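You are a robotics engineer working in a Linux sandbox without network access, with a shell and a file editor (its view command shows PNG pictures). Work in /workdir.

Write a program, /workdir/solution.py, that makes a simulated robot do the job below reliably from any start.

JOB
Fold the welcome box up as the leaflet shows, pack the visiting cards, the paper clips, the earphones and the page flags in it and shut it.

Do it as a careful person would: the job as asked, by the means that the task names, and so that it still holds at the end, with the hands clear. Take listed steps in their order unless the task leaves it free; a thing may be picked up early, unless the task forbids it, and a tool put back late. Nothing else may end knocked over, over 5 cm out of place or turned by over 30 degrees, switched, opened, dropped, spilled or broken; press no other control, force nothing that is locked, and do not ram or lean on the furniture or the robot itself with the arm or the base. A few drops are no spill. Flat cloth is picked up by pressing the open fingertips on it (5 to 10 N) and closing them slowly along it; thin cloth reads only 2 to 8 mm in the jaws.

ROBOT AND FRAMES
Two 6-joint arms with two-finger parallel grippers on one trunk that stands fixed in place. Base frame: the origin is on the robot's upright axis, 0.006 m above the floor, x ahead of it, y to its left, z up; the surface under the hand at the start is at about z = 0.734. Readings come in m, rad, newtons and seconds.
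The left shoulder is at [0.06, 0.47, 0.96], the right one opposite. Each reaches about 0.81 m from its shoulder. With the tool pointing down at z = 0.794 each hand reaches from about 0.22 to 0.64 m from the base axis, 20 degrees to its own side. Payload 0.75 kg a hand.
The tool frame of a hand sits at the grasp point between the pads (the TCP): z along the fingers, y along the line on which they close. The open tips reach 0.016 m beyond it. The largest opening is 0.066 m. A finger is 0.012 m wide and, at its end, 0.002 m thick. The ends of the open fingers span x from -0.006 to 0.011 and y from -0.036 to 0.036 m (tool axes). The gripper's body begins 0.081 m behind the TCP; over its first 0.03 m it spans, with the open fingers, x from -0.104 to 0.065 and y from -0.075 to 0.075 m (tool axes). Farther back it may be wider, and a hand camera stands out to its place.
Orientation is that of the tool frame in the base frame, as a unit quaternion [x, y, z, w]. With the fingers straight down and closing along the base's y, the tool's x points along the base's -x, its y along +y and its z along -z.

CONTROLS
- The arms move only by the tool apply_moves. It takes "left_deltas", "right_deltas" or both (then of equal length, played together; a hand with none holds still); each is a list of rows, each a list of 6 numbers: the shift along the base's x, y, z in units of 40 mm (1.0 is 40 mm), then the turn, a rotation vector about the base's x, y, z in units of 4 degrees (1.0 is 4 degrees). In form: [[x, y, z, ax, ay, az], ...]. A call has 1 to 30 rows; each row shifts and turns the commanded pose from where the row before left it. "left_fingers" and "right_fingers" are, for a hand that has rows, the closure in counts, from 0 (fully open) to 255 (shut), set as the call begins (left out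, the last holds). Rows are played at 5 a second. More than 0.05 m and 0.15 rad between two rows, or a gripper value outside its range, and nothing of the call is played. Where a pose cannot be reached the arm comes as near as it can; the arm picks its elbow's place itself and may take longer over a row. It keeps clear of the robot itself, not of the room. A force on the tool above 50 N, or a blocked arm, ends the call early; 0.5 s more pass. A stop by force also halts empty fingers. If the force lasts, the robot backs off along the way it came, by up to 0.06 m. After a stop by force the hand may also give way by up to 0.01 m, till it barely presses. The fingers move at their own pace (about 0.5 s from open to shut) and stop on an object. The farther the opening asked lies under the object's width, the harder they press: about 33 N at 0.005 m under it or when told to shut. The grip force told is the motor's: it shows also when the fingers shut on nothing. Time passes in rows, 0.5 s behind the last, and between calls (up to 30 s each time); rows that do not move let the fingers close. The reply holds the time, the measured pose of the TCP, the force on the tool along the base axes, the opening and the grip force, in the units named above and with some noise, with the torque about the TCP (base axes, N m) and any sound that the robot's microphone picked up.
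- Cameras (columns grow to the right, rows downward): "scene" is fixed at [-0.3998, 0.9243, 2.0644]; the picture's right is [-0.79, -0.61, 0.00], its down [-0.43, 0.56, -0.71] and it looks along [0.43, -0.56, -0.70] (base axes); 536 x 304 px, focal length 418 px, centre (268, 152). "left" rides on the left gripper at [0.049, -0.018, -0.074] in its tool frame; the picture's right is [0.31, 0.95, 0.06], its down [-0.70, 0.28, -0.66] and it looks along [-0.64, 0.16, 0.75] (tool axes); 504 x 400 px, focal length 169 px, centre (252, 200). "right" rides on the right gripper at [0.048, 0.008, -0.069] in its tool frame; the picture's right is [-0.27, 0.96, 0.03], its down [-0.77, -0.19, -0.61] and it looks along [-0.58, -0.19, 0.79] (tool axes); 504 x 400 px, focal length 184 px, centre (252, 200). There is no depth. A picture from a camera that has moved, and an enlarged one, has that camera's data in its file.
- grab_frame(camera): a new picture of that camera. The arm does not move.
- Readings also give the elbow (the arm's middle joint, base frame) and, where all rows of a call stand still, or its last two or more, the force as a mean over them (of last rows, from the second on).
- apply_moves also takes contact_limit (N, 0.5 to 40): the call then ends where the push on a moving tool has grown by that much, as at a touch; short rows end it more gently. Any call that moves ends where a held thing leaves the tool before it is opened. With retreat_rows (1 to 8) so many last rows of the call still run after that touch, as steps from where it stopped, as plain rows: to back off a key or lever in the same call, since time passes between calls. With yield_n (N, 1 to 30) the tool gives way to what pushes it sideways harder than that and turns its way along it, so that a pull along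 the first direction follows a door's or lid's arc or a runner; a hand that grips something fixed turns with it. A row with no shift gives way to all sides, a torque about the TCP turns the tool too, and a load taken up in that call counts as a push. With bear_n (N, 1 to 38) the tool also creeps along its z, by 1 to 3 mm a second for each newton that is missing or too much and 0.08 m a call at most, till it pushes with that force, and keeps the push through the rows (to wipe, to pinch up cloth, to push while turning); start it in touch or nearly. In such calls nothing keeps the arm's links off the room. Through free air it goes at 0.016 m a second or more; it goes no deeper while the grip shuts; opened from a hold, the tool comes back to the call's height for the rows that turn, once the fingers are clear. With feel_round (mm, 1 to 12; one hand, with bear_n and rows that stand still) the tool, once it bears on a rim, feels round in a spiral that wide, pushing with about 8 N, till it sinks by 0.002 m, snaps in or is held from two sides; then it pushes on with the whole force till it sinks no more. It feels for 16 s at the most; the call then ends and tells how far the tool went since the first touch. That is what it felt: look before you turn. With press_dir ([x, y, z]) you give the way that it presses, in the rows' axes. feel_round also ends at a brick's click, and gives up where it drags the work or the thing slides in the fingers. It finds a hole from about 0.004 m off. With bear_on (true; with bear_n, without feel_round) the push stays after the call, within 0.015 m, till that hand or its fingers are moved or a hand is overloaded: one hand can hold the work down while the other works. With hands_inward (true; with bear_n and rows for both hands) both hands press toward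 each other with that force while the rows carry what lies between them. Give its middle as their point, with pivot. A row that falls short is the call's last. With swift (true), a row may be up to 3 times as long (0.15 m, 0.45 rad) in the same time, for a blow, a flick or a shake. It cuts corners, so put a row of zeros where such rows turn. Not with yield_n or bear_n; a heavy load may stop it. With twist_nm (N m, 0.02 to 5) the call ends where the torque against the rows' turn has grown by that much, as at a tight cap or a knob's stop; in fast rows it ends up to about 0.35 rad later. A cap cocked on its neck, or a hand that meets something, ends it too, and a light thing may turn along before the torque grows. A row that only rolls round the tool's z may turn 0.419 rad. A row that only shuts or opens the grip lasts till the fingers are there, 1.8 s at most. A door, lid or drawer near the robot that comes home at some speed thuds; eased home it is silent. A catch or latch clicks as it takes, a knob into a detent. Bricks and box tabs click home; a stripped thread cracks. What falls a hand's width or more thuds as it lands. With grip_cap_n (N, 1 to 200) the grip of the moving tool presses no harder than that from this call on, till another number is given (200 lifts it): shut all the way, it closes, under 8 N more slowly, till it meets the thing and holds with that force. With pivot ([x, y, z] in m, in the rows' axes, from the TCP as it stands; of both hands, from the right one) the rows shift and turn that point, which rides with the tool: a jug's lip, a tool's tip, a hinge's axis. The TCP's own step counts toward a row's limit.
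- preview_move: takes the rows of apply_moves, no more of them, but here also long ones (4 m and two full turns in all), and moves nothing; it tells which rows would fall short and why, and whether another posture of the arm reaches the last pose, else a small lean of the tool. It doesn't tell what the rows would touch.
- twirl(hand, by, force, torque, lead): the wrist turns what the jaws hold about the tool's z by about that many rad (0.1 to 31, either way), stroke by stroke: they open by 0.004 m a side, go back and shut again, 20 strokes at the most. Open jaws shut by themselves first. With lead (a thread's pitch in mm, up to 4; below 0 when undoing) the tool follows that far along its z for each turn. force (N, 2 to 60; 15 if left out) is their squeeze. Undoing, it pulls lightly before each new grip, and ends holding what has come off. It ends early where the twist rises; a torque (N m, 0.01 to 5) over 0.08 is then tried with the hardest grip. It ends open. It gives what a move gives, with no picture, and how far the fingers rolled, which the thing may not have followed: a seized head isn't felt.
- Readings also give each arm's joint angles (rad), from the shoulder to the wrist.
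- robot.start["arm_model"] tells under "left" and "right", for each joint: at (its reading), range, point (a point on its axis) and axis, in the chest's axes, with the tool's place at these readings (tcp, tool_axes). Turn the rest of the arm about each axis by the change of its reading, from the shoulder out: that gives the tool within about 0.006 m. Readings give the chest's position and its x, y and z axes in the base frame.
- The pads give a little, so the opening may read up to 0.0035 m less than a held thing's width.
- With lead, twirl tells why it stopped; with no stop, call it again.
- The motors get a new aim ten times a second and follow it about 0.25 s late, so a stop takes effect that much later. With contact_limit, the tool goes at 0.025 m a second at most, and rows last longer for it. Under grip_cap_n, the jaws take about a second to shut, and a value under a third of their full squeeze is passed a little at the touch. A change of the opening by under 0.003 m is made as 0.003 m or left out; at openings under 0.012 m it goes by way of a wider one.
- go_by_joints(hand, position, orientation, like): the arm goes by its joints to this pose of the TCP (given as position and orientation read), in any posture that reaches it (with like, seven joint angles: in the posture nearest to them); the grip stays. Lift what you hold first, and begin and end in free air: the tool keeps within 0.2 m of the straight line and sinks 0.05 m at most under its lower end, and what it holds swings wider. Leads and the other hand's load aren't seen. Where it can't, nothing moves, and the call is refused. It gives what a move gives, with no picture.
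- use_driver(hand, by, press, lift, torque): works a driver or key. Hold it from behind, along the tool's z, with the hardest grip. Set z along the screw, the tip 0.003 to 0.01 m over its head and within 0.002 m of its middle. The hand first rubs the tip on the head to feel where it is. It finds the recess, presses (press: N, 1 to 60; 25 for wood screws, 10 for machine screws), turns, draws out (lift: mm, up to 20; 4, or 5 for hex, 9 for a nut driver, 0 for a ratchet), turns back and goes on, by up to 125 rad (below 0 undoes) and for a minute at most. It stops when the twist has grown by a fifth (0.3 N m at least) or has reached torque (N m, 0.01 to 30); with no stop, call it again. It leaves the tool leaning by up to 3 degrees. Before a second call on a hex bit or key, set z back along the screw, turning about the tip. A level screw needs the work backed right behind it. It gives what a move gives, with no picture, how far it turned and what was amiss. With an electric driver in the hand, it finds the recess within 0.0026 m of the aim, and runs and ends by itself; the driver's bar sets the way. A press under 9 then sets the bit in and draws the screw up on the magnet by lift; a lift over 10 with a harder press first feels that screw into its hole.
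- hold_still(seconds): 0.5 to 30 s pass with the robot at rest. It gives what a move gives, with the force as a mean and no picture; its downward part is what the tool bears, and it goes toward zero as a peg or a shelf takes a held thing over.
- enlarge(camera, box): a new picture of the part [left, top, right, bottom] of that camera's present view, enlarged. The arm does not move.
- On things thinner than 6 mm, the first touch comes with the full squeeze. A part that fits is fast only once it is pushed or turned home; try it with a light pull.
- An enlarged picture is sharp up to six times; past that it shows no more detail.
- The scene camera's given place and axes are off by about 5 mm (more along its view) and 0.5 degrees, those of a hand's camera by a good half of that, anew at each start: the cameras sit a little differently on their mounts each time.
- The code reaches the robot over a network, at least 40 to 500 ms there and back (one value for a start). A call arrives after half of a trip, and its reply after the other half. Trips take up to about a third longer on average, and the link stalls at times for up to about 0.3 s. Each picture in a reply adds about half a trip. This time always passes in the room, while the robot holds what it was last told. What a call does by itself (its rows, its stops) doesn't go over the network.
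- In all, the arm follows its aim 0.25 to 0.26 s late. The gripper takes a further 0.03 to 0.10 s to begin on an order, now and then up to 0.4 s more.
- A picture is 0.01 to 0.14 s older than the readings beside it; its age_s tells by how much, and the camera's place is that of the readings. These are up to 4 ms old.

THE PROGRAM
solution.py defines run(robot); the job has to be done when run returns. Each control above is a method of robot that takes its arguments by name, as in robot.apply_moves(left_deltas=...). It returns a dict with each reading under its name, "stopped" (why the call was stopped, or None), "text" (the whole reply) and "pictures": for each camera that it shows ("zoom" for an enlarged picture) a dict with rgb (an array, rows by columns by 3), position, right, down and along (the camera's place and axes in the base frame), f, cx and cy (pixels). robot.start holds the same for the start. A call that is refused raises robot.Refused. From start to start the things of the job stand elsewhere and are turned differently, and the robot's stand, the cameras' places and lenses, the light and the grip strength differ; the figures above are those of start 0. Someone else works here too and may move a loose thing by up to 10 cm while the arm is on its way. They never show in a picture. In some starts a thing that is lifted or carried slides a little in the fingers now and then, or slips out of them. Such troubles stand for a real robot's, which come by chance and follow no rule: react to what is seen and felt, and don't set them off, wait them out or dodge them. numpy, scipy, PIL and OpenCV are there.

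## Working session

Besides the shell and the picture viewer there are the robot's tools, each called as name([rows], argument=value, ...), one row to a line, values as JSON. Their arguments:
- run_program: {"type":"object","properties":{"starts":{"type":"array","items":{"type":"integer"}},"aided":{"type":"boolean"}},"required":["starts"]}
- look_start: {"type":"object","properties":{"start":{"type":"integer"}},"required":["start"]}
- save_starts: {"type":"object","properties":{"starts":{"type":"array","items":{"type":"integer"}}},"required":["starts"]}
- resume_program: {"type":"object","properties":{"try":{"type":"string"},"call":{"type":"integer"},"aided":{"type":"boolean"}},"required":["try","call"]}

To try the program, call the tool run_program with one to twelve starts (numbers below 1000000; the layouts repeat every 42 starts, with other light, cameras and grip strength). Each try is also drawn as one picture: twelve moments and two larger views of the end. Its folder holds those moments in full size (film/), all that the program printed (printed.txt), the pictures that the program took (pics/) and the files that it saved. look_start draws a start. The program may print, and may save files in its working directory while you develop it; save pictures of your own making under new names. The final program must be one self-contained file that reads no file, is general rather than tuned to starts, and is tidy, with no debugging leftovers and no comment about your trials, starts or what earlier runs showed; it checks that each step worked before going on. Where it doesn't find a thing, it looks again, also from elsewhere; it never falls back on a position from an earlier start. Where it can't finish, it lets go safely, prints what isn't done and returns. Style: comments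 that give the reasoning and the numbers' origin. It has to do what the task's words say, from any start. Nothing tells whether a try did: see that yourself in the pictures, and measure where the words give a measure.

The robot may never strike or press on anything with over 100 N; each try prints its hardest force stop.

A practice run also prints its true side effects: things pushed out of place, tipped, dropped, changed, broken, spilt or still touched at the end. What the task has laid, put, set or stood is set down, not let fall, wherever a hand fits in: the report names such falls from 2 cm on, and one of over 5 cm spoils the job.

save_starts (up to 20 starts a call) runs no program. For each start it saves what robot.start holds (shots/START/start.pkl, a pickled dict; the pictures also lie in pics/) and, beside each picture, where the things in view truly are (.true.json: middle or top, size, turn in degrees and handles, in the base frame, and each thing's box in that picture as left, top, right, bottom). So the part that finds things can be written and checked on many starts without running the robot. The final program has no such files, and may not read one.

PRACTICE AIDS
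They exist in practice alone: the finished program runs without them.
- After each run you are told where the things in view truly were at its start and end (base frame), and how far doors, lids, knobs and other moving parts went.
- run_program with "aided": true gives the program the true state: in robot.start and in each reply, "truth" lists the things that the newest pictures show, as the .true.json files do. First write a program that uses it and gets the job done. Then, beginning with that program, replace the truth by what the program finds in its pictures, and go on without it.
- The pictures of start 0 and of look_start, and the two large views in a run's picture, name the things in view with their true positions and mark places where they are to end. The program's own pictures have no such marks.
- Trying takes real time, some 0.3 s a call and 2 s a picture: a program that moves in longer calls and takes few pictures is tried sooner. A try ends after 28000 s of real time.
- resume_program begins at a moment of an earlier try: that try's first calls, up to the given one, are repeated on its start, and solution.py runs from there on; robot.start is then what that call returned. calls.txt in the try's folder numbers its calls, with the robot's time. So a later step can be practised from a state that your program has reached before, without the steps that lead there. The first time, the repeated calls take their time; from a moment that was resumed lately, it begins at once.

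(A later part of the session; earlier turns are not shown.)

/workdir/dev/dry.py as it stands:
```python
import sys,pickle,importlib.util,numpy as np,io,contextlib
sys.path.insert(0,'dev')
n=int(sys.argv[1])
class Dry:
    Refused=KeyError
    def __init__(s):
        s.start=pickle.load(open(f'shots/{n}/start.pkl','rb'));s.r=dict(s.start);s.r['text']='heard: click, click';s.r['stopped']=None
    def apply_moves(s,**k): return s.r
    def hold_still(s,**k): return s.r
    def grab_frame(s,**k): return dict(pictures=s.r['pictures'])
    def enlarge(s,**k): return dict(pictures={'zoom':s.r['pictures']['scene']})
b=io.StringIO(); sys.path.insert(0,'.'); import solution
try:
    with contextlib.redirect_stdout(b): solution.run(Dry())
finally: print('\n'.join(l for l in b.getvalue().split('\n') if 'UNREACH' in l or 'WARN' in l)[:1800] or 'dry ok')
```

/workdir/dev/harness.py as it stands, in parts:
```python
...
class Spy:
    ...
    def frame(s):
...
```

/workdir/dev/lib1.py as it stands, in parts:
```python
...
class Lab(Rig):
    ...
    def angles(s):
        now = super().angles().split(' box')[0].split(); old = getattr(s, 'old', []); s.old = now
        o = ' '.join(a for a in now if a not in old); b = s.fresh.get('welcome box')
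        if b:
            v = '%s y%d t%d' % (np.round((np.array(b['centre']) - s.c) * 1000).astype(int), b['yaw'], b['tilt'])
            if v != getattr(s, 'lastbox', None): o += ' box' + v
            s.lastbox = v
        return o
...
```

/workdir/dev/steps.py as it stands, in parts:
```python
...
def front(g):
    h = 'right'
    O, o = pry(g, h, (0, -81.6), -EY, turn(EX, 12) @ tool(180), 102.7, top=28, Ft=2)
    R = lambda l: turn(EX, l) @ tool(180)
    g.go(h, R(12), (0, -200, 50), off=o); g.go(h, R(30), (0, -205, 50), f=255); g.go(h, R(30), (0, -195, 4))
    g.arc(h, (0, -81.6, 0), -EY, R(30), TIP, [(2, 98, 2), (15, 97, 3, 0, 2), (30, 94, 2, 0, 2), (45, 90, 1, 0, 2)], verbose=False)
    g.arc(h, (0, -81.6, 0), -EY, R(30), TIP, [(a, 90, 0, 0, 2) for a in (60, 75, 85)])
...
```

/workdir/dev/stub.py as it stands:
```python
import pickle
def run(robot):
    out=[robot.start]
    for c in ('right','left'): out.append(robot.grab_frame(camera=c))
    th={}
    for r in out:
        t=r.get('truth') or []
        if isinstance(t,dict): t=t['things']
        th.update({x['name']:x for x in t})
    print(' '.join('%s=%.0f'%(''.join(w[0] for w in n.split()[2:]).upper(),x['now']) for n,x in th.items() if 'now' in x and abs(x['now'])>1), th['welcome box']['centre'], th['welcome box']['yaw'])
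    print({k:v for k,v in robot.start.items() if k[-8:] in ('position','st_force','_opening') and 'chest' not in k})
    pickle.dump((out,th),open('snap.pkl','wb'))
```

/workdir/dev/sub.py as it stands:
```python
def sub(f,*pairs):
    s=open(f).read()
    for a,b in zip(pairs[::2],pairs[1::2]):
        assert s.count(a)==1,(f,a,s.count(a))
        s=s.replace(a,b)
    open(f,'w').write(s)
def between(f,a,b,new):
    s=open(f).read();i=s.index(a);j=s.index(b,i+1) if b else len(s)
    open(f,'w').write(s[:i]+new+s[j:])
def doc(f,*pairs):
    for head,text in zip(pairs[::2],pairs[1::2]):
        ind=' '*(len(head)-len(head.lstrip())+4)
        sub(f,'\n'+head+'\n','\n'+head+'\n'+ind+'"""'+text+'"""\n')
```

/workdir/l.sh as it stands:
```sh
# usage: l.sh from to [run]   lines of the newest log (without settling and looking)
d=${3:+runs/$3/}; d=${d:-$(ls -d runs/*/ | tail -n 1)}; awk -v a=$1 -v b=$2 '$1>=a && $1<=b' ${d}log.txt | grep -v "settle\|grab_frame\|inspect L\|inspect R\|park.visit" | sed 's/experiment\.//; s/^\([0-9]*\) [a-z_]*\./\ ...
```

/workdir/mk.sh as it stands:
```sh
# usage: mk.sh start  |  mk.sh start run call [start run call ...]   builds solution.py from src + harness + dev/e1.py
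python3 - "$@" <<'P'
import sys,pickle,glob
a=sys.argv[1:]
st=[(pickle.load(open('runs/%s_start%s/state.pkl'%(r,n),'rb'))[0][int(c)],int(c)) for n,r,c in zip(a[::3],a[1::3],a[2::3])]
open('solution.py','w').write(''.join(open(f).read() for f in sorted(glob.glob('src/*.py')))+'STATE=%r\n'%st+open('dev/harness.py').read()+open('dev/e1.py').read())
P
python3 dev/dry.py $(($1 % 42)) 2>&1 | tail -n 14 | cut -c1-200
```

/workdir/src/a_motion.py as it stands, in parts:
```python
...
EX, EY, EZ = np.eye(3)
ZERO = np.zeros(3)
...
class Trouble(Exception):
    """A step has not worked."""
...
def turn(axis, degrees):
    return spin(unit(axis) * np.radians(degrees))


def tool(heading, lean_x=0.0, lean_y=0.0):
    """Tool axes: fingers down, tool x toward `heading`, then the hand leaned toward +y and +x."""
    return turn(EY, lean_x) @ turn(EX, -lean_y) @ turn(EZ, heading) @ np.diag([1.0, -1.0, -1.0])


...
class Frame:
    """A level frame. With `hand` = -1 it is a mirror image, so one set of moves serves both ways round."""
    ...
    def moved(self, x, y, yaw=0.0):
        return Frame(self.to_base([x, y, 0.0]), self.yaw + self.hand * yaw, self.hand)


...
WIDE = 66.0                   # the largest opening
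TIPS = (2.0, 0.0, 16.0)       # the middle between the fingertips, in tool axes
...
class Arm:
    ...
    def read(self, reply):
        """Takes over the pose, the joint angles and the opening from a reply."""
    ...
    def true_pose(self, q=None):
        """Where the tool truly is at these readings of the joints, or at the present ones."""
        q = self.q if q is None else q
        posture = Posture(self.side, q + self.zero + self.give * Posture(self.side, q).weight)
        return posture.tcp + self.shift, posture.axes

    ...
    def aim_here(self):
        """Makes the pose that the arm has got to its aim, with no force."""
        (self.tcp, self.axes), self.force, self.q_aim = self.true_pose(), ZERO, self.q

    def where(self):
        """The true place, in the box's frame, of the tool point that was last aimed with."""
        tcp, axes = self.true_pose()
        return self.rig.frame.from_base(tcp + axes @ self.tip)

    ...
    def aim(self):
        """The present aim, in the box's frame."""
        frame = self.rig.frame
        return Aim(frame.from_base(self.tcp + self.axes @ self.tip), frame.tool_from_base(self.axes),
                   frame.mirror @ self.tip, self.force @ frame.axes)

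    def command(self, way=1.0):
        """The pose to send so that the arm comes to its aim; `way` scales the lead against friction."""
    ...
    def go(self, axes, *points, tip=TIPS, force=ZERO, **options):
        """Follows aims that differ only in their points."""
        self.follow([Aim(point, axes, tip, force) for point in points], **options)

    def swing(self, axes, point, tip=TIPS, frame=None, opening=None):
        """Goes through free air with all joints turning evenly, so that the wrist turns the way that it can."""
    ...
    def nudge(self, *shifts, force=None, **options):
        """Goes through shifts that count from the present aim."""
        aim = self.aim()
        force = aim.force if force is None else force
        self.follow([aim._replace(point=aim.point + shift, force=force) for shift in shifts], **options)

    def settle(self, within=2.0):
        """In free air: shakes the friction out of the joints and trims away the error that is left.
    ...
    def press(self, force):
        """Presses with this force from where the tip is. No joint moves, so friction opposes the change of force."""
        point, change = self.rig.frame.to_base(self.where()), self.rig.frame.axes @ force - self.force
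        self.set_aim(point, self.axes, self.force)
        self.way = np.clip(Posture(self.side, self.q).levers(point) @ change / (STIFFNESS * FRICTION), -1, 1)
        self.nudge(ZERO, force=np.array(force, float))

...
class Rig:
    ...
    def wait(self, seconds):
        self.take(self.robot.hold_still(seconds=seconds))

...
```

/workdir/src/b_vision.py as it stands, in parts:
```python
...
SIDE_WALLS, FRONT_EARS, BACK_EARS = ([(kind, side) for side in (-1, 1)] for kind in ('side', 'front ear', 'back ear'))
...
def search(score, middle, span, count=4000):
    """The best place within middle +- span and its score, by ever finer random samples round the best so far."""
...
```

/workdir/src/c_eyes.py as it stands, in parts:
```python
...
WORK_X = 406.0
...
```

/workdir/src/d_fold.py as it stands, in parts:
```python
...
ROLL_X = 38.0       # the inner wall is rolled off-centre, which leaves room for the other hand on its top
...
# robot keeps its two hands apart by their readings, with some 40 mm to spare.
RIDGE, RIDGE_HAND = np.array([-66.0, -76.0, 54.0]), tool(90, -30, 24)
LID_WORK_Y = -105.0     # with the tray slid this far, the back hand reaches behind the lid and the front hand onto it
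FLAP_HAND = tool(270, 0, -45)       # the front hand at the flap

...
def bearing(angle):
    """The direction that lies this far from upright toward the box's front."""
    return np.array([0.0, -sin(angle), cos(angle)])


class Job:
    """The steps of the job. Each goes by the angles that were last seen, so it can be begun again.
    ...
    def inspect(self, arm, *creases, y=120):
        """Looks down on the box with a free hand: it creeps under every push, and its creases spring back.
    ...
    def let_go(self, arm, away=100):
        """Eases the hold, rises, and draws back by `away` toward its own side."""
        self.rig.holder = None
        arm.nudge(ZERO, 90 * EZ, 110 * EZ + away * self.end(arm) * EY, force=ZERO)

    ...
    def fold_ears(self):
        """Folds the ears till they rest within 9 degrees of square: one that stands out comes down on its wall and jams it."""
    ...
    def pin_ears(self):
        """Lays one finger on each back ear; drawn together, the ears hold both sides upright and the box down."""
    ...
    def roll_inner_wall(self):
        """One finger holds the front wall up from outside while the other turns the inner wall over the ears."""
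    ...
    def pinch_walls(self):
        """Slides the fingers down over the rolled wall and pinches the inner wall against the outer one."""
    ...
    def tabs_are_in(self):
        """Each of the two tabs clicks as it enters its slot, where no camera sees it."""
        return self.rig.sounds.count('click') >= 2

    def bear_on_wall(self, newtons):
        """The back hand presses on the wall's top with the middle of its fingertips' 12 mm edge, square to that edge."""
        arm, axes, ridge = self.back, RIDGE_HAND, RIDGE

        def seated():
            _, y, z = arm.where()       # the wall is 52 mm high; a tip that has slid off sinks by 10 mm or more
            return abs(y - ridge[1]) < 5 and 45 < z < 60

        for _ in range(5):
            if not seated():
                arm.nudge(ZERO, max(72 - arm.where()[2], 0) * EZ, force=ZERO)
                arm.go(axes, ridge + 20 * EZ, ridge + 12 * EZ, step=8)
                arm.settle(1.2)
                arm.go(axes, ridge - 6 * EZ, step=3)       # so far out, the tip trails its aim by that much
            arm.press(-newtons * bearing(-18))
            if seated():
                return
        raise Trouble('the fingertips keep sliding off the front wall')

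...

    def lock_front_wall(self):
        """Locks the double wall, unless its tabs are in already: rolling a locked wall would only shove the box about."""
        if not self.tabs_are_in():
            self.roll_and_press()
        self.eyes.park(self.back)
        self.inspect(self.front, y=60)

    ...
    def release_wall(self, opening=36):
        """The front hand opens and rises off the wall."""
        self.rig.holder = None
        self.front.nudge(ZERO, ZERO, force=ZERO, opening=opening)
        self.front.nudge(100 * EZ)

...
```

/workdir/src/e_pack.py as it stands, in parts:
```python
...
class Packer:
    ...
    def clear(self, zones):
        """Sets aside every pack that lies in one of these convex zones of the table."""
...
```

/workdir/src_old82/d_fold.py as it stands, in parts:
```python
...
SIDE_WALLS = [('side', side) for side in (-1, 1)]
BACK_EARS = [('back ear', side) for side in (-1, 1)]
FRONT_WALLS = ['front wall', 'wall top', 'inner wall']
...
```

```bash
cd /workdir && sed -i "s/=%.0f'%(''.join/=%.1f'%(''.join/; s/th\['welcome box'\]\['yaw'\])/th['welcome box']['yaw'], th['welcome box']['tilt'])/" dev/stub.py && cp dev/stub.py solution.py
```

```text
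(no output)
```

resume_program(try="088_start39", call=416, aided=true)

```text
start 39: the program ran to its end; ended at 863 s after 2 calls; force stops 0; side effects: welcome roll is still touched; picture: runs/093_start39/film.png
truly, at the start (base frame, m): welcome box middle [0.437, -0.122, 0.744], turned -2.0 degrees; visiting cards middle [0.325, 0.335, 0.752], turned -10.0 degrees; welcome box inside top [0.437, -0.12, 0.746], turned -2.0 degrees; paper clips middle [0.584, -0.443, 0.753], turned 171.0 degrees; earphones middle [0.473, -0.394, 0.754], turned -44.0 degrees; page flags middle [0.377, 0.235, 0.752], turned 0.0 degrees; welcome box left front ear middle [0.322, -0.225, 0.744], turned to -0.0 degrees (shut 90.0, open 0.0); welcome box left lid wing middle [0.343, 0.092, 0.744], turned to 0.0 degrees (shut 90.0, open 0.0); welcome box front wall middle [0.433, -0.228, 0.744], turned to -0.0 degrees (shut 90.0, open 0.0); welcome box wall top middle [0.432, -0.256, 0.744], turned to -0.0 degrees (shut 90.0, open 0.0); welcome box inner wall middle [0.431, -0.283, 0.744], turned to 0.0 degrees (shut 90.0, open 0.0); welcome box left side middle [0.326, -0.118, 0.744], turned to 0.0 degrees (shut 90.0, open 0.0); welcome box left back ear middle [0.329, -0.012, 0.744], turned to 0.0 degrees (shut 90.0, open 0.0); welcome box lid middle [0.444, 0.086, 0.744], turned to 0.0 degrees (shut 90.0, open 0.0); welcome box lid flap middle [0.447, 0.182, 0.744], turned to 0.0 degrees (shut 90.0, open 0.0); welcome box back wall middle [0.44, -0.015, 0.744], turned to -0.0 degrees (shut 90.0, open 0.0)
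truly, at the end (base frame, m): welcome box middle [0.402, 0.013, 0.746], turned 5.0 degrees; visiting cards middle [0.449, 0.417, 0.752], turned 0.0 degrees; welcome box inside top [0.402, 0.015, 0.747], turned 5.0 degrees; paper clips middle [0.584, -0.443, 0.753], turned 171.0 degrees; page flags middle [0.333, 0.395, 0.752], turned 1.0 degrees; welcome box front wall middle [0.409, -0.069, 0.769], turned to 89.8 degrees (shut 90.0, open 0.0); welcome box inner wall middle [0.409, -0.062, 0.772], turned to 108.8 degrees (shut 90.0, open 0.0); welcome box left front ear middle [0.351, -0.071, 0.77], turned to 89.8 degrees (shut 90.0, open 0.0); welcome box wall top middle [0.409, -0.066, 0.794], turned to 69.7 degrees (shut 90.0, open 0.0); welcome box left side middle [0.315, 0.005, 0.77], turned to 88.3 degrees (shut 90.0, open 0.0); welcome box right side middle [0.489, 0.02, 0.77], turned to 88.3 degrees (shut 90.0, open 0.0); welcome box left back ear middle [0.336, 0.087, 0.773], turned to 86.7 degrees (shut 90.0, open 0.0); welcome box right back ear middle [0.455, 0.097, 0.773], turned to 85.9 degrees (shut 90.0, open 0.0); welcome box back wall middle [0.393, 0.119, 0.747], turned to -1.5 degrees (shut 90.0, open 0.0); welcome box leaflet middle [0.715, -0.053, 0.875], turned -88.0 degrees; welcome box lid middle [0.384, 0.219, 0.746], turned to -0.6 degrees (shut 90.0, open 0.0)
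truly, parts that move: welcome box left front ear turns from 90 (shut) to 0 (open) degrees: -0 at the start, -0 to 89.9 on the way, 89.8 at the end; welcome box left lid wing turns from 90 (shut) to 0 (open) degrees: 0 at the start, 0 to 0 on the way, 0 at the end; welcome box front wall turns from 90 (shut) to 0 (open) degrees: -0 at the start, -0 to 90.5 on the way, 89.8 at the end; welcome box wall top turns from 90 (shut) to 0 (open) degrees: -0 at the start, -0 to 71.1 on the way, 69.7 at the end; welcome box inner wall turns from 90 (shut) to 0 (open) degrees: 0 at the start, 0 to 120.4 on the way, 108.8 at the end; welcome box left side turns from 90 (shut) to 0 (open) degrees: 0 at the start, 0 to 91.9 on the way, 88.3 at the end; welcome box left back ear turns from 90 (shut) to 0 (open) degrees: 0 at the start, 0 to 94.1 on the way, 86.7 at the end; welcome box lid turns from 90 (shut) to 0 (open) degrees: 0 at the start, -0.6 to 0 on the way, -0.6 at the end
RFE=89.8 FW=89.8 IW=108.8 LFE=89.8 WT=69.7 LS=88.3 RS=88.3 LBE=86.7 RBE=85.9 BW=-1.5 [0.402, 0.013, 0.746] 5.0 1
{'left_position': [0.3336, -0.0649, 0.8077], 'left_wrist_force': [0.6, 9.0, 24.0], 'left_opening': 0.0, 'right_position': [0.4476, -0.0629, 0.7639], 'right_wrist_force': [-3.5, -2.8, -0.6], 'right_opening': 0.0151}
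```

resume_program(try="088_start39", call=423, aided=true)

```text
start 39: the program ran to its end; ended at 875 s after 2 calls; force stops 0; side effects: welcome front is still touched; welcome inner is still touched; welcome left side is still touched; picture: runs/094_start39/film.png
truly, at the start (base frame, m): welcome box middle [0.437, -0.122, 0.744], turned -2.0 degrees; visiting cards middle [0.325, 0.335, 0.752], turned -10.0 degrees; welcome box inside top [0.437, -0.12, 0.746], turned -2.0 degrees; paper clips middle [0.584, -0.443, 0.753], turned 171.0 degrees; earphones middle [0.473, -0.394, 0.754], turned -44.0 degrees; page flags middle [0.377, 0.235, 0.752], turned 0.0 degrees; welcome box left front ear middle [0.322, -0.225, 0.744], turned to -0.0 degrees (shut 90.0, open 0.0); welcome box left lid wing middle [0.343, 0.092, 0.744], turned to 0.0 degrees (shut 90.0, open 0.0); welcome box front wall middle [0.433, -0.228, 0.744], turned to -0.0 degrees (shut 90.0, open 0.0); welcome box wall top middle [0.432, -0.256, 0.744], turned to -0.0 degrees (shut 90.0, open 0.0); welcome box inner wall middle [0.431, -0.283, 0.744], turned to 0.0 degrees (shut 90.0, open 0.0); welcome box left side middle [0.326, -0.118, 0.744], turned to 0.0 degrees (shut 90.0, open 0.0); welcome box left back ear middle [0.329, -0.012, 0.744], turned to 0.0 degrees (shut 90.0, open 0.0); welcome box lid middle [0.444, 0.086, 0.744], turned to 0.0 degrees (shut 90.0, open 0.0); welcome box lid flap middle [0.447, 0.182, 0.744], turned to 0.0 degrees (shut 90.0, open 0.0); welcome box back wall middle [0.44, -0.015, 0.744], turned to -0.0 degrees (shut 90.0, open 0.0)
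truly, at the end (base frame, m): welcome box middle [0.402, 0.011, 0.744], turned 5.0 degrees; visiting cards middle [0.449, 0.417, 0.752], turned 0.0 degrees; welcome box inside top [0.402, 0.013, 0.746], turned 5.0 degrees; paper clips middle [0.584, -0.443, 0.753], turned 171.0 degrees; page flags middle [0.333, 0.395, 0.752], turned 1.0 degrees; welcome box front wall middle [0.409, -0.071, 0.769], turned to 89.6 degrees (shut 90.0, open 0.0); welcome box inner wall middle [0.408, -0.062, 0.772], turned to 109.4 degrees (shut 90.0, open 0.0); welcome box wall top middle [0.409, -0.068, 0.795], turned to 64.0 degrees (shut 90.0, open 0.0); welcome box left side middle [0.315, 0.004, 0.769], turned to 87.9 degrees (shut 90.0, open 0.0); welcome box right side middle [0.489, 0.018, 0.769], turned to 88.0 degrees (shut 90.0, open 0.0); welcome box left back ear middle [0.336, 0.086, 0.77], turned to 86.7 degrees (shut 90.0, open 0.0); welcome box right back ear middle [0.455, 0.096, 0.77], turned to 85.9 degrees (shut 90.0, open 0.0); welcome box back wall middle [0.393, 0.117, 0.744], turned to 0.0 degrees (shut 90.0, open 0.0); welcome box leaflet middle [0.715, -0.053, 0.875], turned -88.0 degrees; welcome box left lid wing middle [0.284, 0.212, 0.744], turned to 0.0 degrees (shut 90.0, open 0.0); welcome box lid middle [0.385, 0.217, 0.744], turned to 0.0 degrees (shut 90.0, open 0.0)
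truly, parts that move: welcome box left front ear turns from 90 (shut) to 0 (open) degrees: -0 at the start, -0 to 89.8 on the way, 89.7 at the end; welcome box left lid wing turns from 90 (shut) to 0 (open) degrees: 0 at the start, 0 to 0 on the way, 0 at the end; welcome box front wall turns from 90 (shut) to 0 (open) degrees: -0 at the start, -0 to 89.8 on the way, 89.6 at the end; welcome box wall top turns from 90 (shut) to 0 (open) degrees: -0 at the start, -0 to 69.7 on the way, 64 at the end; welcome box inner wall turns from 90 (shut) to 0 (open) degrees: 0 at the start, 0 to 109.4 on the way, 109.4 at the end; welcome box left side turns from 90 (shut) to 0 (open) degrees: 0 at the start, 0 to 88.3 on the way, 87.9 at the end; welcome box left back ear turns from 90 (shut) to 0 (open) degrees: 0 at the start, 0 to 86.7 on the way, 86.7 at the end; welcome box lid turns from 90 (shut) to 0 (open) degrees: 0 at the start, -0.6 to 0.1 on the way, 0 at the end
LFE=89.7 FW=89.6 IW=109.4 WT=64.0 LS=87.9 RS=88.0 LBE=86.7 RBE=85.9 [0.402, 0.011, 0.744] 5.0 0
{'left_position': [0.3317, -0.058, 0.7946], 'left_wrist_force': [1.7, 5.2, 17.3], 'left_opening': 0.0, 'right_position': [0.4477, -0.0631, 0.7639], 'right_wrist_force': [-1.8, -3.5, -0.5], 'right_opening': 0.0151}
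```

```bash
cd /workdir
cat > dev/t35.py <<'EOF'
import glob,re,sys
for d in sorted(sum([glob.glob('runs/%s_*/log.txt'%a) for a in sys.argv[1:]],[])):
    o=[];box='';tilt=''
    for l in open(d):
        w=l.split()
        if len(w)<2: continue
        m=re.search(r'box(-?\d+,-?\d+,-?\d+)( tilt\d+)?',l)
        if m: box=m[1];tilt=(m[2] or '').replace(' tilt','t')
        if w[1].startswith('press_tabs.let_go'): o.append('['+box+']')
        if w[1]=='bear_on_wall.press': o.append('%s%s(%s)'%(w[3].split(',')[1],tilt,','.join(w[6].split(',')[1:])))
        if w[1].endswith('.release_wall') and 'lock' in w[1] or w[1].startswith('roll_and_press.release'):
            if o and o[-1][0]!='[': o.append('['+box+']')
    if o: print(d[5:8]+d[14:16],' '.join(o))
EOF
python3 dev/t35.py 083 085 086 089
```

```text
08342 [0,5,0] -76(0,-16) -75(-1,-25) [0,5,0]
08344 [-1,2,1] -76t1(-7,-18) -77t2(-7,-30) [-4,-1,1]
08348 [0,0,0] -75(0,-15) -75t1(1,-29) [-3,1,0]
08351 [5,-2,0] -77(-1,-15) -77(-1,-27) [2,-1,0]
08352 [7,-3,0] -79(-4,-18) -79(-3,-29) [7,-4,0]
08354 [2,-2,0] -76(-4,-14) -76(-1,-26) [1,-2,0]
08355 [0,-5,0] -77(-5,-17) -77t1(-1,-27) [-1,-6,0]
08357 [3,-2,0] -76(-1,-15) -76(2,-28) [1,-1,0]
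08359 [-3,4,1] -76(-3,-16) -77t1(-4,-31) [-5,3,1]
08360 [1,0,0] -78(-7,-18) -78(-3,-29) [0,-2,0]
08361 [6,-3,0] -79t1(-5,-17) -80t2(-1,-30) [5,-4,0]
08389 [-4,-1,0] -76(-6,-17) -77t1(-1,-21) -78t1(-5,-32) [-6,-3,0]
08520 [-5,2,0] -76(-2,-16) -76(-1,-29) [-7,1,1]
08521 [4,0,1] -77(-5,-18) -77(-6,-29) [2,-1,1]
08522 [3,-3,-1] -77(-4,-14) -79t1(-2,-29) [1,-5,0]
08523 [2,-2,0] -79t1(-3,-19) -79t1(-3,-30) [0,-3,0]
08524 [3,2,0] -78(-2,-18) -79t1(-9,-32) [1,1,1]
08525 [-3,-1,0] -78(-4,-17) -78t1(-2,-31) [-4,-2,1]
08526 [4,-1,1] -78t1(-5,-17) -78t1(-3,-30) [1,-3,0]
08527 [-1,7,1] -76t1(-4,-16) -76(-7,-32) [-2,6,1]
08528 [4,-3,-1] -76(-7,-17) -77t1(-1,-28) [3,-4,0]
08529 [1,3,0] -77t1(-5,-18) -79(-3,-29) [-7,1,2]
08530 [8,3,1] -77(-3,-16) -78t2(0,-20) -79(-3,-29) [5,1,1]
08531 [-7,-4,-1] -78t1(-6,-19) -78t1(-5,-28) [-9,-6,-1]
08620 [-5,3,0] -77t1(-3,-17) -77t1(-3,-29) [-8,1,1]
08622 [5,-3,0] -77(2,-14) -77(2,-26) [4,-4,0]
08624 [1,2,0] -78t1(-4,-19) -80t2(-9,-29) [-1,0,2]
08627 [-1,7,1] -76t1(-1,-16) -76(-7,-33) [-2,6,1]
08932 [-3,-3,1] -76(1,-15) -76(-8,-28) [-4,-4,0]
08939 [-5,5,1] -78(-4,-17) -79t2(-6,-29) [-9,4,3]
```

```bash
cd /workdir && python3 - <<'EOF'
exec(open('dev/sub.py').read())
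f='src/d_fold.py'
s=open(f).read()
a=s.index('    def bear_on_wall(self, newtons):'); b=s.index('    def lock_front_wall(self):')
s=s[:a]+'''    def recentre(self):
        """The front hand slides the box back to the work place by its rolled wall; the other looks where it has got to."""
        arm = self.front
        arm.nudge(*[ZERO] * 5, opening=0)
        held, self.rig.frame = arm.where(), self.home
        arm.go(tool(180), held, held, step=5)
        arm.nudge(*[ZERO] * 3, opening=15)
        self.inspect(self.back)

    def get_on_wall(self):
        """The back hand comes in beside the other and lays the middle of its fingertips' 12 mm edge on the wall's top."""
        arm = self.back
        arm.swing(RIDGE_HAND, RIDGE_WAY[0], opening=0)
        arm.go(RIDGE_HAND, *RIDGE_WAY, RIDGE + 12 * EZ, step=15)
        arm.settle(1.2)
        arm.go(RIDGE_HAND, RIDGE - 6 * EZ, step=3)       # so far out, the tip trails its aim by that much

    def get_off_wall(self):
        """The back hand eases off, rises and leaves by the way it came."""
        self.back.nudge(ZERO, (RIDGE_WAY[-1][2] - self.back.aim().point[2]) * EZ, force=ZERO, step=15)
        self.back.go(RIDGE_HAND, *RIDGE_WAY[::-1], step=15)

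    def bear_on_wall(self, newtons):
        """The back hand presses on the wall's top, about square to its fingertips' edge; if they slide off, it aims anew."""
        def seated():
            _, y, z = self.back.where()       # the wall is 52 mm high; a tip that has slid off sinks by 10 mm or more
            return abs(y - RIDGE[1]) < 5 and 45 < z < 60

        for _ in range(4):
            if not seated():
                self.get_off_wall()
                self.recentre()
                self.get_on_wall()
            self.back.press(-newtons * bearing(-15))
            if seated():
                return
        raise Trouble('the fingertips keep sliding off the front wall')

    def press_tabs(self):
        """The pinch takes the tabs half a mm past their slots; as it opens, they spring back and are pressed in."""
        self.let_go(self.back, 0)
        if abs(self.rig.frame.origin[0] - WORK_X) > 15:     # 35 mm nearer, the leaning back arm would meet the trunk
            self.recentre()
        self.get_on_wall()
        # Too light a push lets the tabs pass over their slots, and too hard a one holds them fast on the base.
        # A stiff crease at the wall's top gives way only slowly, so the harder pushes last longer.
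        for newtons, seconds in ((18, 0.5), (24, 2), (30, 8), (36, 15), (14, 0.5), (36, 30), (22, 0.5)):
            self.bear_on_wall(newtons)
            self.rig.wait(seconds)
            if not self.tabs_are_in():
                self.front.nudge(*[ZERO] * 5, opening=0, grip_cap_n=15)
            self.front.press(ZERO)      # else the hand would strike the base as it opens
            self.front.nudge(*[ZERO] * 5, opening=15, grip_cap_n=200)
            if self.tabs_are_in():
                break
        self.bear_on_wall(36)       # a tab clicks as it enters; this pushes it home, well short of the robot's 50 N stop
        self.rig.wait(25)       # tight tabs creep in, by a tenth of a mm a second
        self.get_off_wall()

    def roll_and_press(self):
        """With the sides held upright by the back ears, rolls the inner wall over the front ears and presses its tabs in."""
        self.front.swing(tool(180, 0, -14), (0, -200, 170))
        self.inspect(self.back, *BACK_EARS)
        self.fold_ears()
        if self.rig.holder:
            self.let_go(self.front, 150)
        self.pin_ears()
        resting = {name: self.angles[name] for name in SIDE_WALLS + FRONT_WALLS + FRONT_EARS}
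        self.rig.sounds.clear()
        try:
            self.angles.update(dict.fromkeys(SIDE_WALLS, 90))
            self.inspect(self.front)
            self.angles.update(dict.fromkeys(resting, 90))
            resting.update(dict.fromkeys(FRONT_WALLS, 45))       # once rolled, they would spring back to that
            self.front.swing(tool(180, 0, -40), (ROLL_X, -195, 110), opening=0)
            self.roll_inner_wall()
            self.pinch_walls()
            self.press_tabs()
        finally:
            if not self.tabs_are_in():
                self.angles.update(resting)
            self.release_wall(WIDE)     # a wall that springs out would wedge itself between narrower fingers
        if not self.tabs_are_in():
            raise Trouble('the tabs have not clicked into their slots')

'''+s[b:]
open(f,'w').write(s)
sub(f,'''RIDGE, RIDGE_HAND = np.array([-66.0, -76.0, 54.0]), tool(90, -30, 24)
''','''RIDGE, RIDGE_HAND = np.array([-66.0, -76.0, 54.0]), tool(90, -30, 24)
RIDGE_WAY = RIDGE + [(-10, 106, 46), (-10, 46, 30), (0, 0, 20)]       # past the other hand's rail
''')
EOF
grep -n "MEASURE\|TRACK" runs/089_start39/log.txt | awk -F: '$1>370 && $1<450' | tail -n 5
cat > dev/e1.py <<'EOF'
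def experiment(job):
    rig=job.rig; f=rig.frame; R,L=job.front,job.back
    job.eyes.doubted=ZERO
    tcp,axes=R.true_pose(); tip=tcp+axes@R.tip
    rig.frame=Frame(np.append((tip+[-2,2.2,0]-turn(EZ,3)@[38,-78.4,0])[:2],f.origin[2]),3,f.hand)
    job.angles.update(dict.fromkeys(SIDE_WALLS + FRONT_WALLS + FRONT_EARS, 90))
    rig.holder=None; L.tip=np.array(TIPS)
    for a,force in ((R,(0,0,0.)),(L,(0,-8.6,-26.6))):
        a.aim_here(); a.force=np.array(force); a.sent=a.command()
    job.get_off_wall(); job.recentre()
    job.let_go=lambda *a: 0
    del job.let_go
    Job.let_go=lambda *a: 0
    job.press_tabs(); job.release_wall(WIDE); job.lock_front_wall()
EOF
sh mk.sh 16 089 411 2>&1 | tail -n 3; sh mk.sh 39 089 411 | tail -n 3
```

```text
400:365 MEASURE FW=52/55
406:370 TRACK True err 4,-5,-0.3 at 404,5,3 t794
407:370 MEASURE LB=86/87
408:370 MEASURE RB=88/88
425:386 TRACK True err 5,-4,-0.2 at 406,6,3 t820
    print(' '.join('%s=%.1f'%(''.join(w[0] for w in n.split()[2:]).upper(),x['now']) for n,x in th.items() if 'now' in x and abs(x['now'])>1), th['welcome box']['centre'], th['welcome box']['yaw'], th
                                                                                                                                               ~~^^^^^^^^^^^^^^^
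KeyError: 'welcome box'
    s.start=pickle.load(open(f'shots/{n}/start.pkl','rb'));s.r=dict(s.start);s.r['text']='heard: click, click';s.r['stopped']=None
                        ~~~~^^^^^^^^^^^^^^^^^^^^^^^^^^^^^
FileNotFoundError: [Errno 2] No such file or directory: 'shots/39/start.pkl'
```

```bash
cd /workdir && tail -n 14 solution.py | cut -c1-160 && grep -n "def recentre\|def get_on_wall\|RIDGE_WAY =" src/d_fold.py && python3 dev/dry.py 16 2>&1 | tail -n 8 | cut -c1-200; ls runs | tail -n 3
```

```text
def experiment(job):
    rig=job.rig; f=rig.frame; R,L=job.front,job.back
    job.eyes.doubted=ZERO
    tcp,axes=R.true_pose(); tip=tcp+axes@R.tip
    rig.frame=Frame(np.append((tip+[-2,2.2,0]-turn(EZ,3)@[38,-78.4,0])[:2],f.origin[2]),3,f.hand)
    job.angles.update(dict.fromkeys(SIDE_WALLS + FRONT_WALLS + FRONT_EARS, 90))
    rig.holder=None; L.tip=np.array(TIPS)
    for a,force in ((R,(0,0,0.)),(L,(0,-8.6,-26.6))):
        a.aim_here(); a.force=np.array(force); a.sent=a.command()
    job.get_off_wall(); job.recentre()
    job.let_go=lambda *a: 0
    del job.let_go
    Job.let_go=lambda *a: 0
    job.press_tabs(); job.release_wall(WIDE); job.lock_front_wall()
17:RIDGE_WAY = RIDGE + [(-10, 106, 46), (-10, 46, 30), (0, 0, 20)]       # past the other hand's rail
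380:    def recentre(self):
389:    def get_on_wall(self):
WARN 412 experiment.get_off_wall hands 6 table 74 platform 103 [-19, -6, 74] [40, -81, 8]
412 UNREACH experiment.get_off_wall left [-35. -30.  74.] [0.99, 0.59, 1.71, 0.59, 0.19, -1.21]
092_start39
093_start39
094_start39
```

resume_program(try="088_start39", call=416, aided=true)

```text
start 39: the program ran to its end; ended at 959 s after 36 calls; force stops 0; side effects: none; picture: runs/095_start39/film.png
truly, at the start (base frame, m): welcome box middle [0.437, -0.122, 0.744], turned -2.0 degrees; visiting cards middle [0.325, 0.335, 0.752], turned -10.0 degrees; welcome box inside top [0.437, -0.12, 0.746], turned -2.0 degrees; paper clips middle [0.584, -0.443, 0.753], turned 171.0 degrees; earphones middle [0.473, -0.394, 0.754], turned -44.0 degrees; page flags middle [0.377, 0.235, 0.752], turned 0.0 degrees; welcome box left front ear middle [0.322, -0.225, 0.744], turned to -0.0 degrees (shut 90.0, open 0.0); welcome box left lid wing middle [0.343, 0.092, 0.744], turned to 0.0 degrees (shut 90.0, open 0.0); welcome box front wall middle [0.433, -0.228, 0.744], turned to -0.0 degrees (shut 90.0, open 0.0); welcome box wall top middle [0.432, -0.256, 0.744], turned to -0.0 degrees (shut 90.0, open 0.0); welcome box inner wall middle [0.431, -0.283, 0.744], turned to 0.0 degrees (shut 90.0, open 0.0); welcome box left side middle [0.326, -0.118, 0.744], turned to 0.0 degrees (shut 90.0, open 0.0); welcome box left back ear middle [0.329, -0.012, 0.744], turned to 0.0 degrees (shut 90.0, open 0.0); welcome box lid middle [0.444, 0.086, 0.744], turned to 0.0 degrees (shut 90.0, open 0.0); welcome box lid flap middle [0.447, 0.182, 0.744], turned to 0.0 degrees (shut 90.0, open 0.0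); welcome box back wall middle [0.44, -0.015, 0.744], turned to -0.0 degrees (shut 90.0, open 0.0)
truly, at the end (base frame, m): welcome box middle [0.408, -0.004, 0.744], turned 0.0 degrees; visiting cards middle [0.449, 0.417, 0.752], turned 0.0 degrees; welcome box inside top [0.408, -0.003, 0.746], turned 0.0 degrees; earphones middle [0.473, -0.394, 0.754], turned -44.0 degrees; page flags middle [0.333, 0.395, 0.752], turned 1.0 degrees; welcome box wall top middle [0.408, -0.083, 0.793], turned to 93.6 degrees (shut 90.0, open 0.0); welcome box inner wall middle [0.408, -0.079, 0.769], turned to 85.6 degrees (shut 90.0, open 0.0); welcome box front wall middle [0.408, -0.086, 0.769], turned to 89.4 degrees (shut 90.0, open 0.0); welcome box right side middle [0.495, -0.004, 0.769], turned to 89.8 degrees (shut 90.0, open 0.0); welcome box left side middle [0.321, -0.005, 0.769], turned to 89.8 degrees (shut 90.0, open 0.0); welcome box right back ear middle [0.467, 0.076, 0.769], turned to 85.7 degrees (shut 90.0, open 0.0); welcome box left back ear middle [0.348, 0.075, 0.769], turned to 86.5 degrees (shut 90.0, open 0.0); fuse block middle [0.337, 0.488, 0.753], turned -95.0 degrees; fuse module middle [0.459, 0.514, 0.761], turned -80.0 degrees; welcome box back wall middle [0.407, 0.102, 0.744], turned to -0.0 degrees (shut 90.0, open 0.0); welcome box lid flap middle [0.407, 0.299, 0.744], turned to 0.0 degrees (shut 90.0, open 0.0)
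truly, parts that move: welcome box left front ear turns from 90 (shut) to 0 (open) degrees: -0 at the start, -0 to 89.8 on the way, 89.7 at the end; welcome box left lid wing turns from 90 (shut) to 0 (open) degrees: 0 at the start, 0 to 0 on the way, 0 at the end; welcome box front wall turns from 90 (shut) to 0 (open) degrees: -0 at the start, -0 to 90.3 on the way, 89.4 at the end; welcome box wall top turns from 90 (shut) to 0 (open) degrees: -0 at the start, -0 to 94.8 on the way, 93.6 at the end; welcome box inner wall turns from 90 (shut) to 0 (open) degrees: 0 at the start, 0 to 116.1 on the way, 85.6 at the end; welcome box left side turns from 90 (shut) to 0 (open) degrees: 0 at the start, 0 to 89.8 on the way, 89.8 at the end; welcome box left back ear turns from 90 (shut) to 0 (open) degrees: 0 at the start, 0 to 86.7 on the way, 86.5 at the end; welcome box lid turns from 90 (shut) to 0 (open) degrees: 0 at the start, -0.6 to 0.3 on the way, 0 at the end
```

```bash
cd /workdir && sh l.sh 411 460 095_start39
```

```text
412 get_off_wall L -66,-81,77.8 e-1,-1,4 F0,1,5 LS88 RS88 LF90 LB87 RB86 FW90 WT64 IW110 tab-70.1,4.2 box-1,1,1 
413 get_off_wall L -75,29,104.9 e1,-1,5 F-2,6,3 tab-70.0,4.2 
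414 recentre R 40,-81,4.4 e0,0,0 F4,2,-1 w8.4 IW115 tab-75.5,3.7 box0,4,0 
415 recentre R 43,-83,9.0 e3,-2,5 F-8,-7,4 IW116 BW-1 tab-75.5,3.8 box3,1,1 
416 recentre R 43,-83,9.1 e4,-2,5 F-6,-5,3 w13.9 WT58 BW1 tab-70.5,4.7 box3,-2,1 tilt1 
420 TRACK True err 3,-5,-0.9 at 412,-7,-0 t882
421 get_on_wall L -77,30,101.4 e-1,0,1 F-4,6,2 w0.0 box-3,5,1 tilt1 
422 get_on_wall L -67,-74,63.5 e-1,2,-2 F2,-7,-3 
427 get_on_wall L -69,-79,55.1 e-3,-3,7 F1,-1,-7 box-2,5,1 tilt1 
428 press L -68,-77,52.8 e1,2,-2 f0,-5,-17 F-5,1,-16 WT70 IW104 tab-70.7,3.4 box-2,5,1 
429 press_tabs tab-70.8,3.4 
430 press_tabs R 38,-79,8.9 e4,-5,5 F-3,-2,-1 w8.4 IW110 BW-1 tab-75.6,3.1 box-3,5,1 
431 press R 38,-80,10.6 e0,-1,2 F6,6,0 tab-75.7,3.1 box-2,4,1 tilt1 
432 press_tabs R 39,-80,11.0 e1,-1,2 F0,0,2 w15.4 WT74 IW105 tab-74.4,2.7 box-3,3,1 
433 press L -69,-77,51.7 e0,0,-1 f0,-6,-23 F-3,-1,-23 LS89 RS89 WT81 IW98 tab-74.3,2.0 click click
434 press_tabs 
435 press R 41,-82,11.0 e2,-2,0 F-1,-2,3 
436 press_tabs R 41,-82,11.0 e2,-2,0 F0,0,3 w15.4 
437 press L -69,-77,51.3 e0,0,-0 f0,-9,-35 F-2,-6,-31 WT85 IW95 
438 press_tabs LS90 RS90 LB86 WT95 IW86 box-4,3,0 
439 get_off_wall L -70,-79,73.7 e-1,-2,-0 F0,0,4 FW89 WT94 
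440 get_off_wall L -73,32,101.9 e3,2,2 F-3,7,2 
441 release_wall R 40,-82,11.2 e1,-2,0 F1,2,2 w66.1 
442 release_wall R 43,-81,115.9 e4,-1,5 F0,-1,4 
447 TRACK True err 4,-6,-0.1 at 412,-10,-0 t958
```

```bash
cd /workdir && python3 - <<'EOF'
f='src/d_fold.py'
s=open(f).read()
a=s.index('    def press_tabs(self):'); b=s.index('    def lock_front_wall(self):')
s=s[:a]+'''    def work_tabs_in(self):
        """The pinch takes the tabs half a mm past their slots; as it opens, they spring back and are pressed in."""
        # Too light a push lets the tabs pass over their slots, and too hard a one holds them fast on the base.
        # A stiff crease at the wall's top gives way only slowly, so the harder pushes last longer.
        for newtons, seconds in ((18, 0.5), (24, 2), (30, 8), (36, 15), (14, 0.5)):
            self.bear_on_wall(newtons)
            self.rig.wait(seconds)
            if not self.tabs_are_in():
                self.front.nudge(*[ZERO] * 5, opening=0, grip_cap_n=15)
            self.front.press(ZERO)      # else the hand would strike the base as it opens
            self.front.nudge(*[ZERO] * 5, opening=15, grip_cap_n=200)
            if self.tabs_are_in():
                self.bear_on_wall(36)       # a tab clicks as it enters; this pushes it home, well short of the robot's 50 N stop
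                self.rig.wait(25)       # tight tabs creep in, by a tenth of a mm a second
                return

    def press_tabs(self):
        """The back hand leaves the ears for the wall's top. The box creeps under it, so for each round it is set anew."""
        self.let_go(self.back, 0)
        for again in range(3):
            if again or abs(self.rig.frame.origin[0] - WORK_X) > 15:     # 35 mm nearer, the leaning arm would meet the trunk
                self.recentre()
            self.get_on_wall()
            self.work_tabs_in()
            self.get_off_wall()
            if self.tabs_are_in():
                return
        raise Trouble('the tabs have not clicked into their slots')

    def roll_and_press(self):
        """With the sides held upright by the back ears, rolls the inner wall over the front ears and presses its tabs in."""
        self.front.swing(tool(180, 0, -14), (0, -200, 170))
        self.inspect(self.back, *BACK_EARS)
        self.fold_ears()
        if self.rig.holder:
            self.let_go(self.front, 150)
        self.pin_ears()
        resting = {name: self.angles[name] for name in SIDE_WALLS + FRONT_EARS}
        self.angles.update(dict.fromkeys(SIDE_WALLS, 90))
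        self.inspect(self.front)
        self.front.swing(tool(180, 0, -40), (ROLL_X, -195, 110), opening=0)
        self.angles.update(dict.fromkeys(FRONT_WALLS + FRONT_EARS, 90))
        self.rig.sounds.clear()
        try:
            self.roll_inner_wall()
            self.pinch_walls()
            self.press_tabs()
        finally:
            if not self.tabs_are_in():      # then the walls will spring back, the front ones by about half
                self.angles.update({**resting, **dict.fromkeys(FRONT_WALLS, 45)})
            self.release_wall(WIDE)     # a wall that springs out would wedge itself between narrower fingers

'''+s[b:]
open(f,'w').write(s)
EOF
cat > dev/e1.py <<'EOF'
def experiment(job):
    rig=job.rig; R=job.front
    job.angles.update(dict.fromkeys(SIDE_WALLS + FRONT_WALLS + FRONT_EARS, 90))
    job.let_go(job.back,0); Job.let_go=lambda *a: 0
    held=R.where(); rig.frame=job.home.moved(-36,8,3); R.go(tool(180),held,step=5)
    job.press_tabs(); job.release_wall(WIDE); job.lock_front_wall()
EOF
sh mk.sh 32 089 $(grep -m1 "press_tabs.let_go" runs/089_start32/log.txt | awk '{print $1-1}') >/dev/null; grep -m1 "press_tabs.let_go" runs/089_start32/log.txt | cut -c1-40; python3 dev/dry.py 16 2>&1 | tail -n 8 | cut -c1-200
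```

```text
413 press_tabs.let_go L -1,73,143.8 e0,1
dry ok
```

resume_program(try="089_start32", call=412, aided=true)

```text
start 32: the program ran to its end; ended at 1049 s after 71 calls; force stops 0; side effects: none; picture: runs/096_start32/film.png
truly, at the start (base frame, m): welcome box middle [0.448, -0.013, 0.743], turned 18.0 degrees; visiting cards middle [0.483, -0.328, 0.751], turned 118.0 degrees; welcome box inside top [0.448, -0.012, 0.745], turned 18.0 degrees; paper clips middle [0.499, 0.336, 0.751], turned 20.0 degrees; earphones middle [0.61, 0.321, 0.752], turned 176.0 degrees; page flags middle [0.551, -0.405, 0.75], turned 157.0 degrees; welcome box left front ear middle [0.376, -0.15, 0.743], turned to -0.0 degrees (shut 90.0, open 0.0); welcome box left side middle [0.342, -0.047, 0.743], turned to 0.0 degrees (shut 90.0, open 0.0); welcome box front wall middle [0.481, -0.114, 0.743], turned to -0.0 degrees (shut 90.0, open 0.0); welcome box wall top middle [0.489, -0.141, 0.743], turned to -0.0 degrees (shut 90.0, open 0.0); welcome box inner wall middle [0.498, -0.167, 0.743], turned to 0.0 degrees (shut 90.0, open 0.0); welcome box left back ear middle [0.31, 0.053, 0.743], turned to 0.0 degrees (shut 90.0, open 0.0); welcome box left lid wing middle [0.287, 0.156, 0.743], turned to 0.0 degrees (shut 90.0, open 0.0); welcome box back wall middle [0.415, 0.088, 0.743], turned to -0.0 degrees (shut 90.0, open 0.0); welcome box lid middle [0.384, 0.184, 0.743], turned to 0.0 degrees (shut 90.0, open 0.0); welcome box right front ear middle [0.587, -0.081, 0.743], turned to -0.0 degrees (shut 90.0, open 0.0)
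truly, at the end (base frame, m): welcome box middle [0.396, 0.003, 0.743], turned 2.0 degrees; visiting cards middle [0.483, -0.328, 0.751], turned 118.0 degrees; welcome box inside top [0.396, 0.004, 0.745], turned 2.0 degrees; paper clips middle [0.497, 0.427, 0.751], turned -180.0 degrees; earphones middle [0.61, 0.321, 0.752], turned 176.0 degrees; page flags middle [0.551, -0.405, 0.75], turned 157.0 degrees; welcome box wall top middle [0.399, -0.076, 0.792], turned to 93.5 degrees (shut 90.0, open 0.0); welcome box front wall middle [0.399, -0.079, 0.768], turned to 89.4 degrees (shut 90.0, open 0.0); welcome box inner wall middle [0.399, -0.072, 0.768], turned to 85.6 degrees (shut 90.0, open 0.0); welcome box right side middle [0.483, 0.006, 0.768], turned to 89.8 degrees (shut 90.0, open 0.0); welcome box left side middle [0.31, 0.0, 0.768], turned to 89.8 degrees (shut 90.0, open 0.0); welcome box right back ear middle [0.453, 0.084, 0.768], turned to 87.4 degrees (shut 90.0, open 0.0); welcome box left back ear middle [0.334, 0.081, 0.768], turned to 86.4 degrees (shut 90.0, open 0.0); welcome box lid flap middle [0.386, 0.306, 0.743], turned to 0.0 degrees (shut 90.0, open 0.0); fuse carrier middle [0.36, 0.547, 0.763], turned -99.0 degrees; welcome box back wall middle [0.393, 0.109, 0.743], turned to -0.0 degrees (shut 90.0, open 0.0)
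truly, parts that move: welcome box left front ear turns from 90 (shut) to 0 (open) degrees: -0 at the start, -8.7 to 144.7 on the way, 89.6 at the end; welcome box left side turns from 90 (shut) to 0 (open) degrees: 0 at the start, -0.1 to 128.7 on the way, 89.8 at the end; welcome box front wall turns from 90 (shut) to 0 (open) degrees: -0 at the start, -0 to 94.6 on the way, 89.4 at the end; welcome box wall top turns from 90 (shut) to 0 (open) degrees: -0 at the start, -0.1 to 95 on the way, 93.5 at the end; welcome box inner wall turns from 90 (shut) to 0 (open) degrees: 0 at the start, 0 to 111.5 on the way, 85.6 at the end; welcome box left back ear turns from 90 (shut) to 0 (open) degrees: 0 at the start, 0 to 145.6 on the way, 86.4 at the end; welcome box left lid wing turns from 90 (shut) to 0 (open) degrees: 0 at the start, 0 to 0 on the way, 0 at the end; welcome box back wall turns from 90 (shut) to 0 (open) degrees: -0 at the start, -0.8 to 1.1 on the way, -0 at the end
```

```bash
cd /workdir && sh l.sh 411 470; cat $(ls -d runs/*/ | tail -n 1)printed.txt | head
```

```text
413 let_go L -1,75,143.5 e0,1,-4 F1,1,4 LS92 RS92 LF90 RF90 LB87 RB88 FW90 WT69 IW111 tab-75.6,3.2 box-3,-1,1 
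414 experiment R 37,-78,3.2 e1,-2,-0 F-8,-7,2 box2,-1,-1 
415 recentre R 37,-78,3.2 e1,-2,-0 F-6,-5,3 w8.4 
416 recentre R 36,-77,3.2 e-1,1,0 F8,6,-3 WT68 IW112 tab-75.5,3.3 box-1,-1,0 
417 recentre R 38,-77,3.1 e1,1,-0 F2,0,-4 w14.6 LS88 RS88 WT65 IW108 tab-70.0,4.1 box1,-3,0 
421 TRACK True err 5,2,0.5 at 412,-1,1 t886
422 get_on_wall L -75,31,96.9 e1,1,-3 F-3,6,2 w0.0 box-5,-2,-1 
423 get_on_wall L -67,-70,57.2 e-1,6,-9 F2,-5,-2 tab-70.2,4.0 
427 get_on_wall L -66,-78,53.5 e0,-2,6 F2,-6,-8 tab-70.4,4.0 box-5,-3,0 
428 press L -66,-77,52.7 e0,1,-1 f0,-5,-17 F1,-8,-18 FW89 WT70 IW104 tab-70.5,3.4 
429 work_tabs_in 
430 work_tabs_in R 33,-77,3.2 e2,0,0 F0,0,-3 w13.5 FW90 tab-70.8,3.4 
431 press R 32,-79,3.3 e-1,-2,0 F7,7,1 IW107 tab-72.4,3.3 box-5,-5,-1 
432 work_tabs_in R 33,-78,3.2 e0,-1,-0 F-3,-2,1 w14.9 IW106 tab-72.4,3.2 
433 press L -67,-78,52.6 e0,-1,-0 f0,-6,-23 F-3,1,-21 BW-1 box-5,-5,-1 tilt1 
434 work_tabs_in tab-72.2,3.3 box-5,-5,0 
435 work_tabs_in R 33,-79,3.2 e0,-2,-0 F2,4,0 w11.9 tab-72.5,3.3 box-6,-4,1 
436 press R 33,-79,3.5 e0,0,0 F-2,-1,0 IW107 tab-72.9,3.2 
437 work_tabs_in R 33,-79,3.4 e0,0,0 F-2,-3,-0 w15.4 box-6,-5,1 
438 press L -67,-78,52.6 e0,0,0 f0,-8,-29 F-4,-2,-26 WT71 IW106 tab-72.8,3.2 
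439 work_tabs_in tab-72.2,3.2 box-7,-5,1 
440 work_tabs_in R 33,-79,3.4 e0,0,0 F-2,-1,0 w11.9 WT70 tab-72.5,3.3 
441 press R 33,-79,3.4 e0,0,-0 F3,3,-0 
442 work_tabs_in R 33,-79,3.4 e0,-1,-0 F3,3,-0 w14.6 WT71 tab-72.5,3.2 
443 press L -68,-78,52.8 e0,0,0 f0,-9,-35 F-3,-5,-32 tab-72.4,3.2 
444 work_tabs_in IW105 tab-71.6,3.3 
445 work_tabs_in R 32,-80,3.4 e0,-1,-0 F2,4,0 w12.4 WT70 IW106 tab-71.8,3.3 box-7,-5,0 
446 press R 33,-80,3.2 e0,0,-0 F3,4,1 tab-72.0,3.3 
447 work_tabs_in R 34,-78,2.9 e1,1,-0 F-5,-5,-1 w16.2 tab-72.1,3.3 box-7,-6,0 
448 press L -69,-78,52.7 e-1,0,0 f0,-4,-14 F0,-3,-5 tab-72.0,3.3 
449 work_tabs_in tab-71.9,3.3 
450 work_tabs_in R 33,-79,3.1 e1,0,-0 F-5,-5,-2 w11.1 IW108 tab-73.4,3.2 box-8,-5,1 
451 press R 33,-79,3.0 e0,0,-0 F-1,-1,-2 
452 work_tabs_in R 33,-80,3.9 e0,-1,1 F5,6,-1 w15.1 WT68 IW106 tab-69.7,3.8 box-7,-7,0 
453 get_off_wall L -67,-80,76.6 e1,-2,3 F0,-1,4 tab-70.2,3.8 
454 get_off_wall L -75,27,101.9 e1,-3,2 F-1,6,3 
455 recentre R 34,-80,4.8 e0,-1,2 F4,3,-1 w8.4 LB86 WT72 IW108 tab-75.6,2.9 box-6,-4,-1 
456 recentre R 36,-82,3.3 e2,-2,-2 F-9,-8,3 box-3,-5,-1 
457 recentre R 34,-83,3.1 e0,-3,-2 F-2,-2,3 w15.1 RB87 WT66 IW107 tab-69.7,4.0 box-5,-9,-1 
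461 TRACK True err 5,3,0.2 at 406,-6,-1 t978
462 get_on_wall L -76,29,103.9 e0,-1,4 F-3,7,3 w0.0 box-5,-3,0 
463 get_on_wall L -66,-75,66.5 e0,1,0 F0,-2,-3 
467 get_on_wall L -67,-77,53.4 e-1,-1,5 F2,-4,-9 box-6,-3,1 
468 press L -67,-76,52.3 e0,1,-1 f0,-5,-17 F-1,-5,-17 FW89 WT71 IW103 tab-70.3,3.4 
469 work_tabs_in tab-70.4,3.4 
470 work_tabs_in R 35,-76,3.2 e0,-3,-2 F-5,-3,-0 w11.1 FW90 WT70 IW107 tab-73.1,3.2 box-7,-2,1 
```

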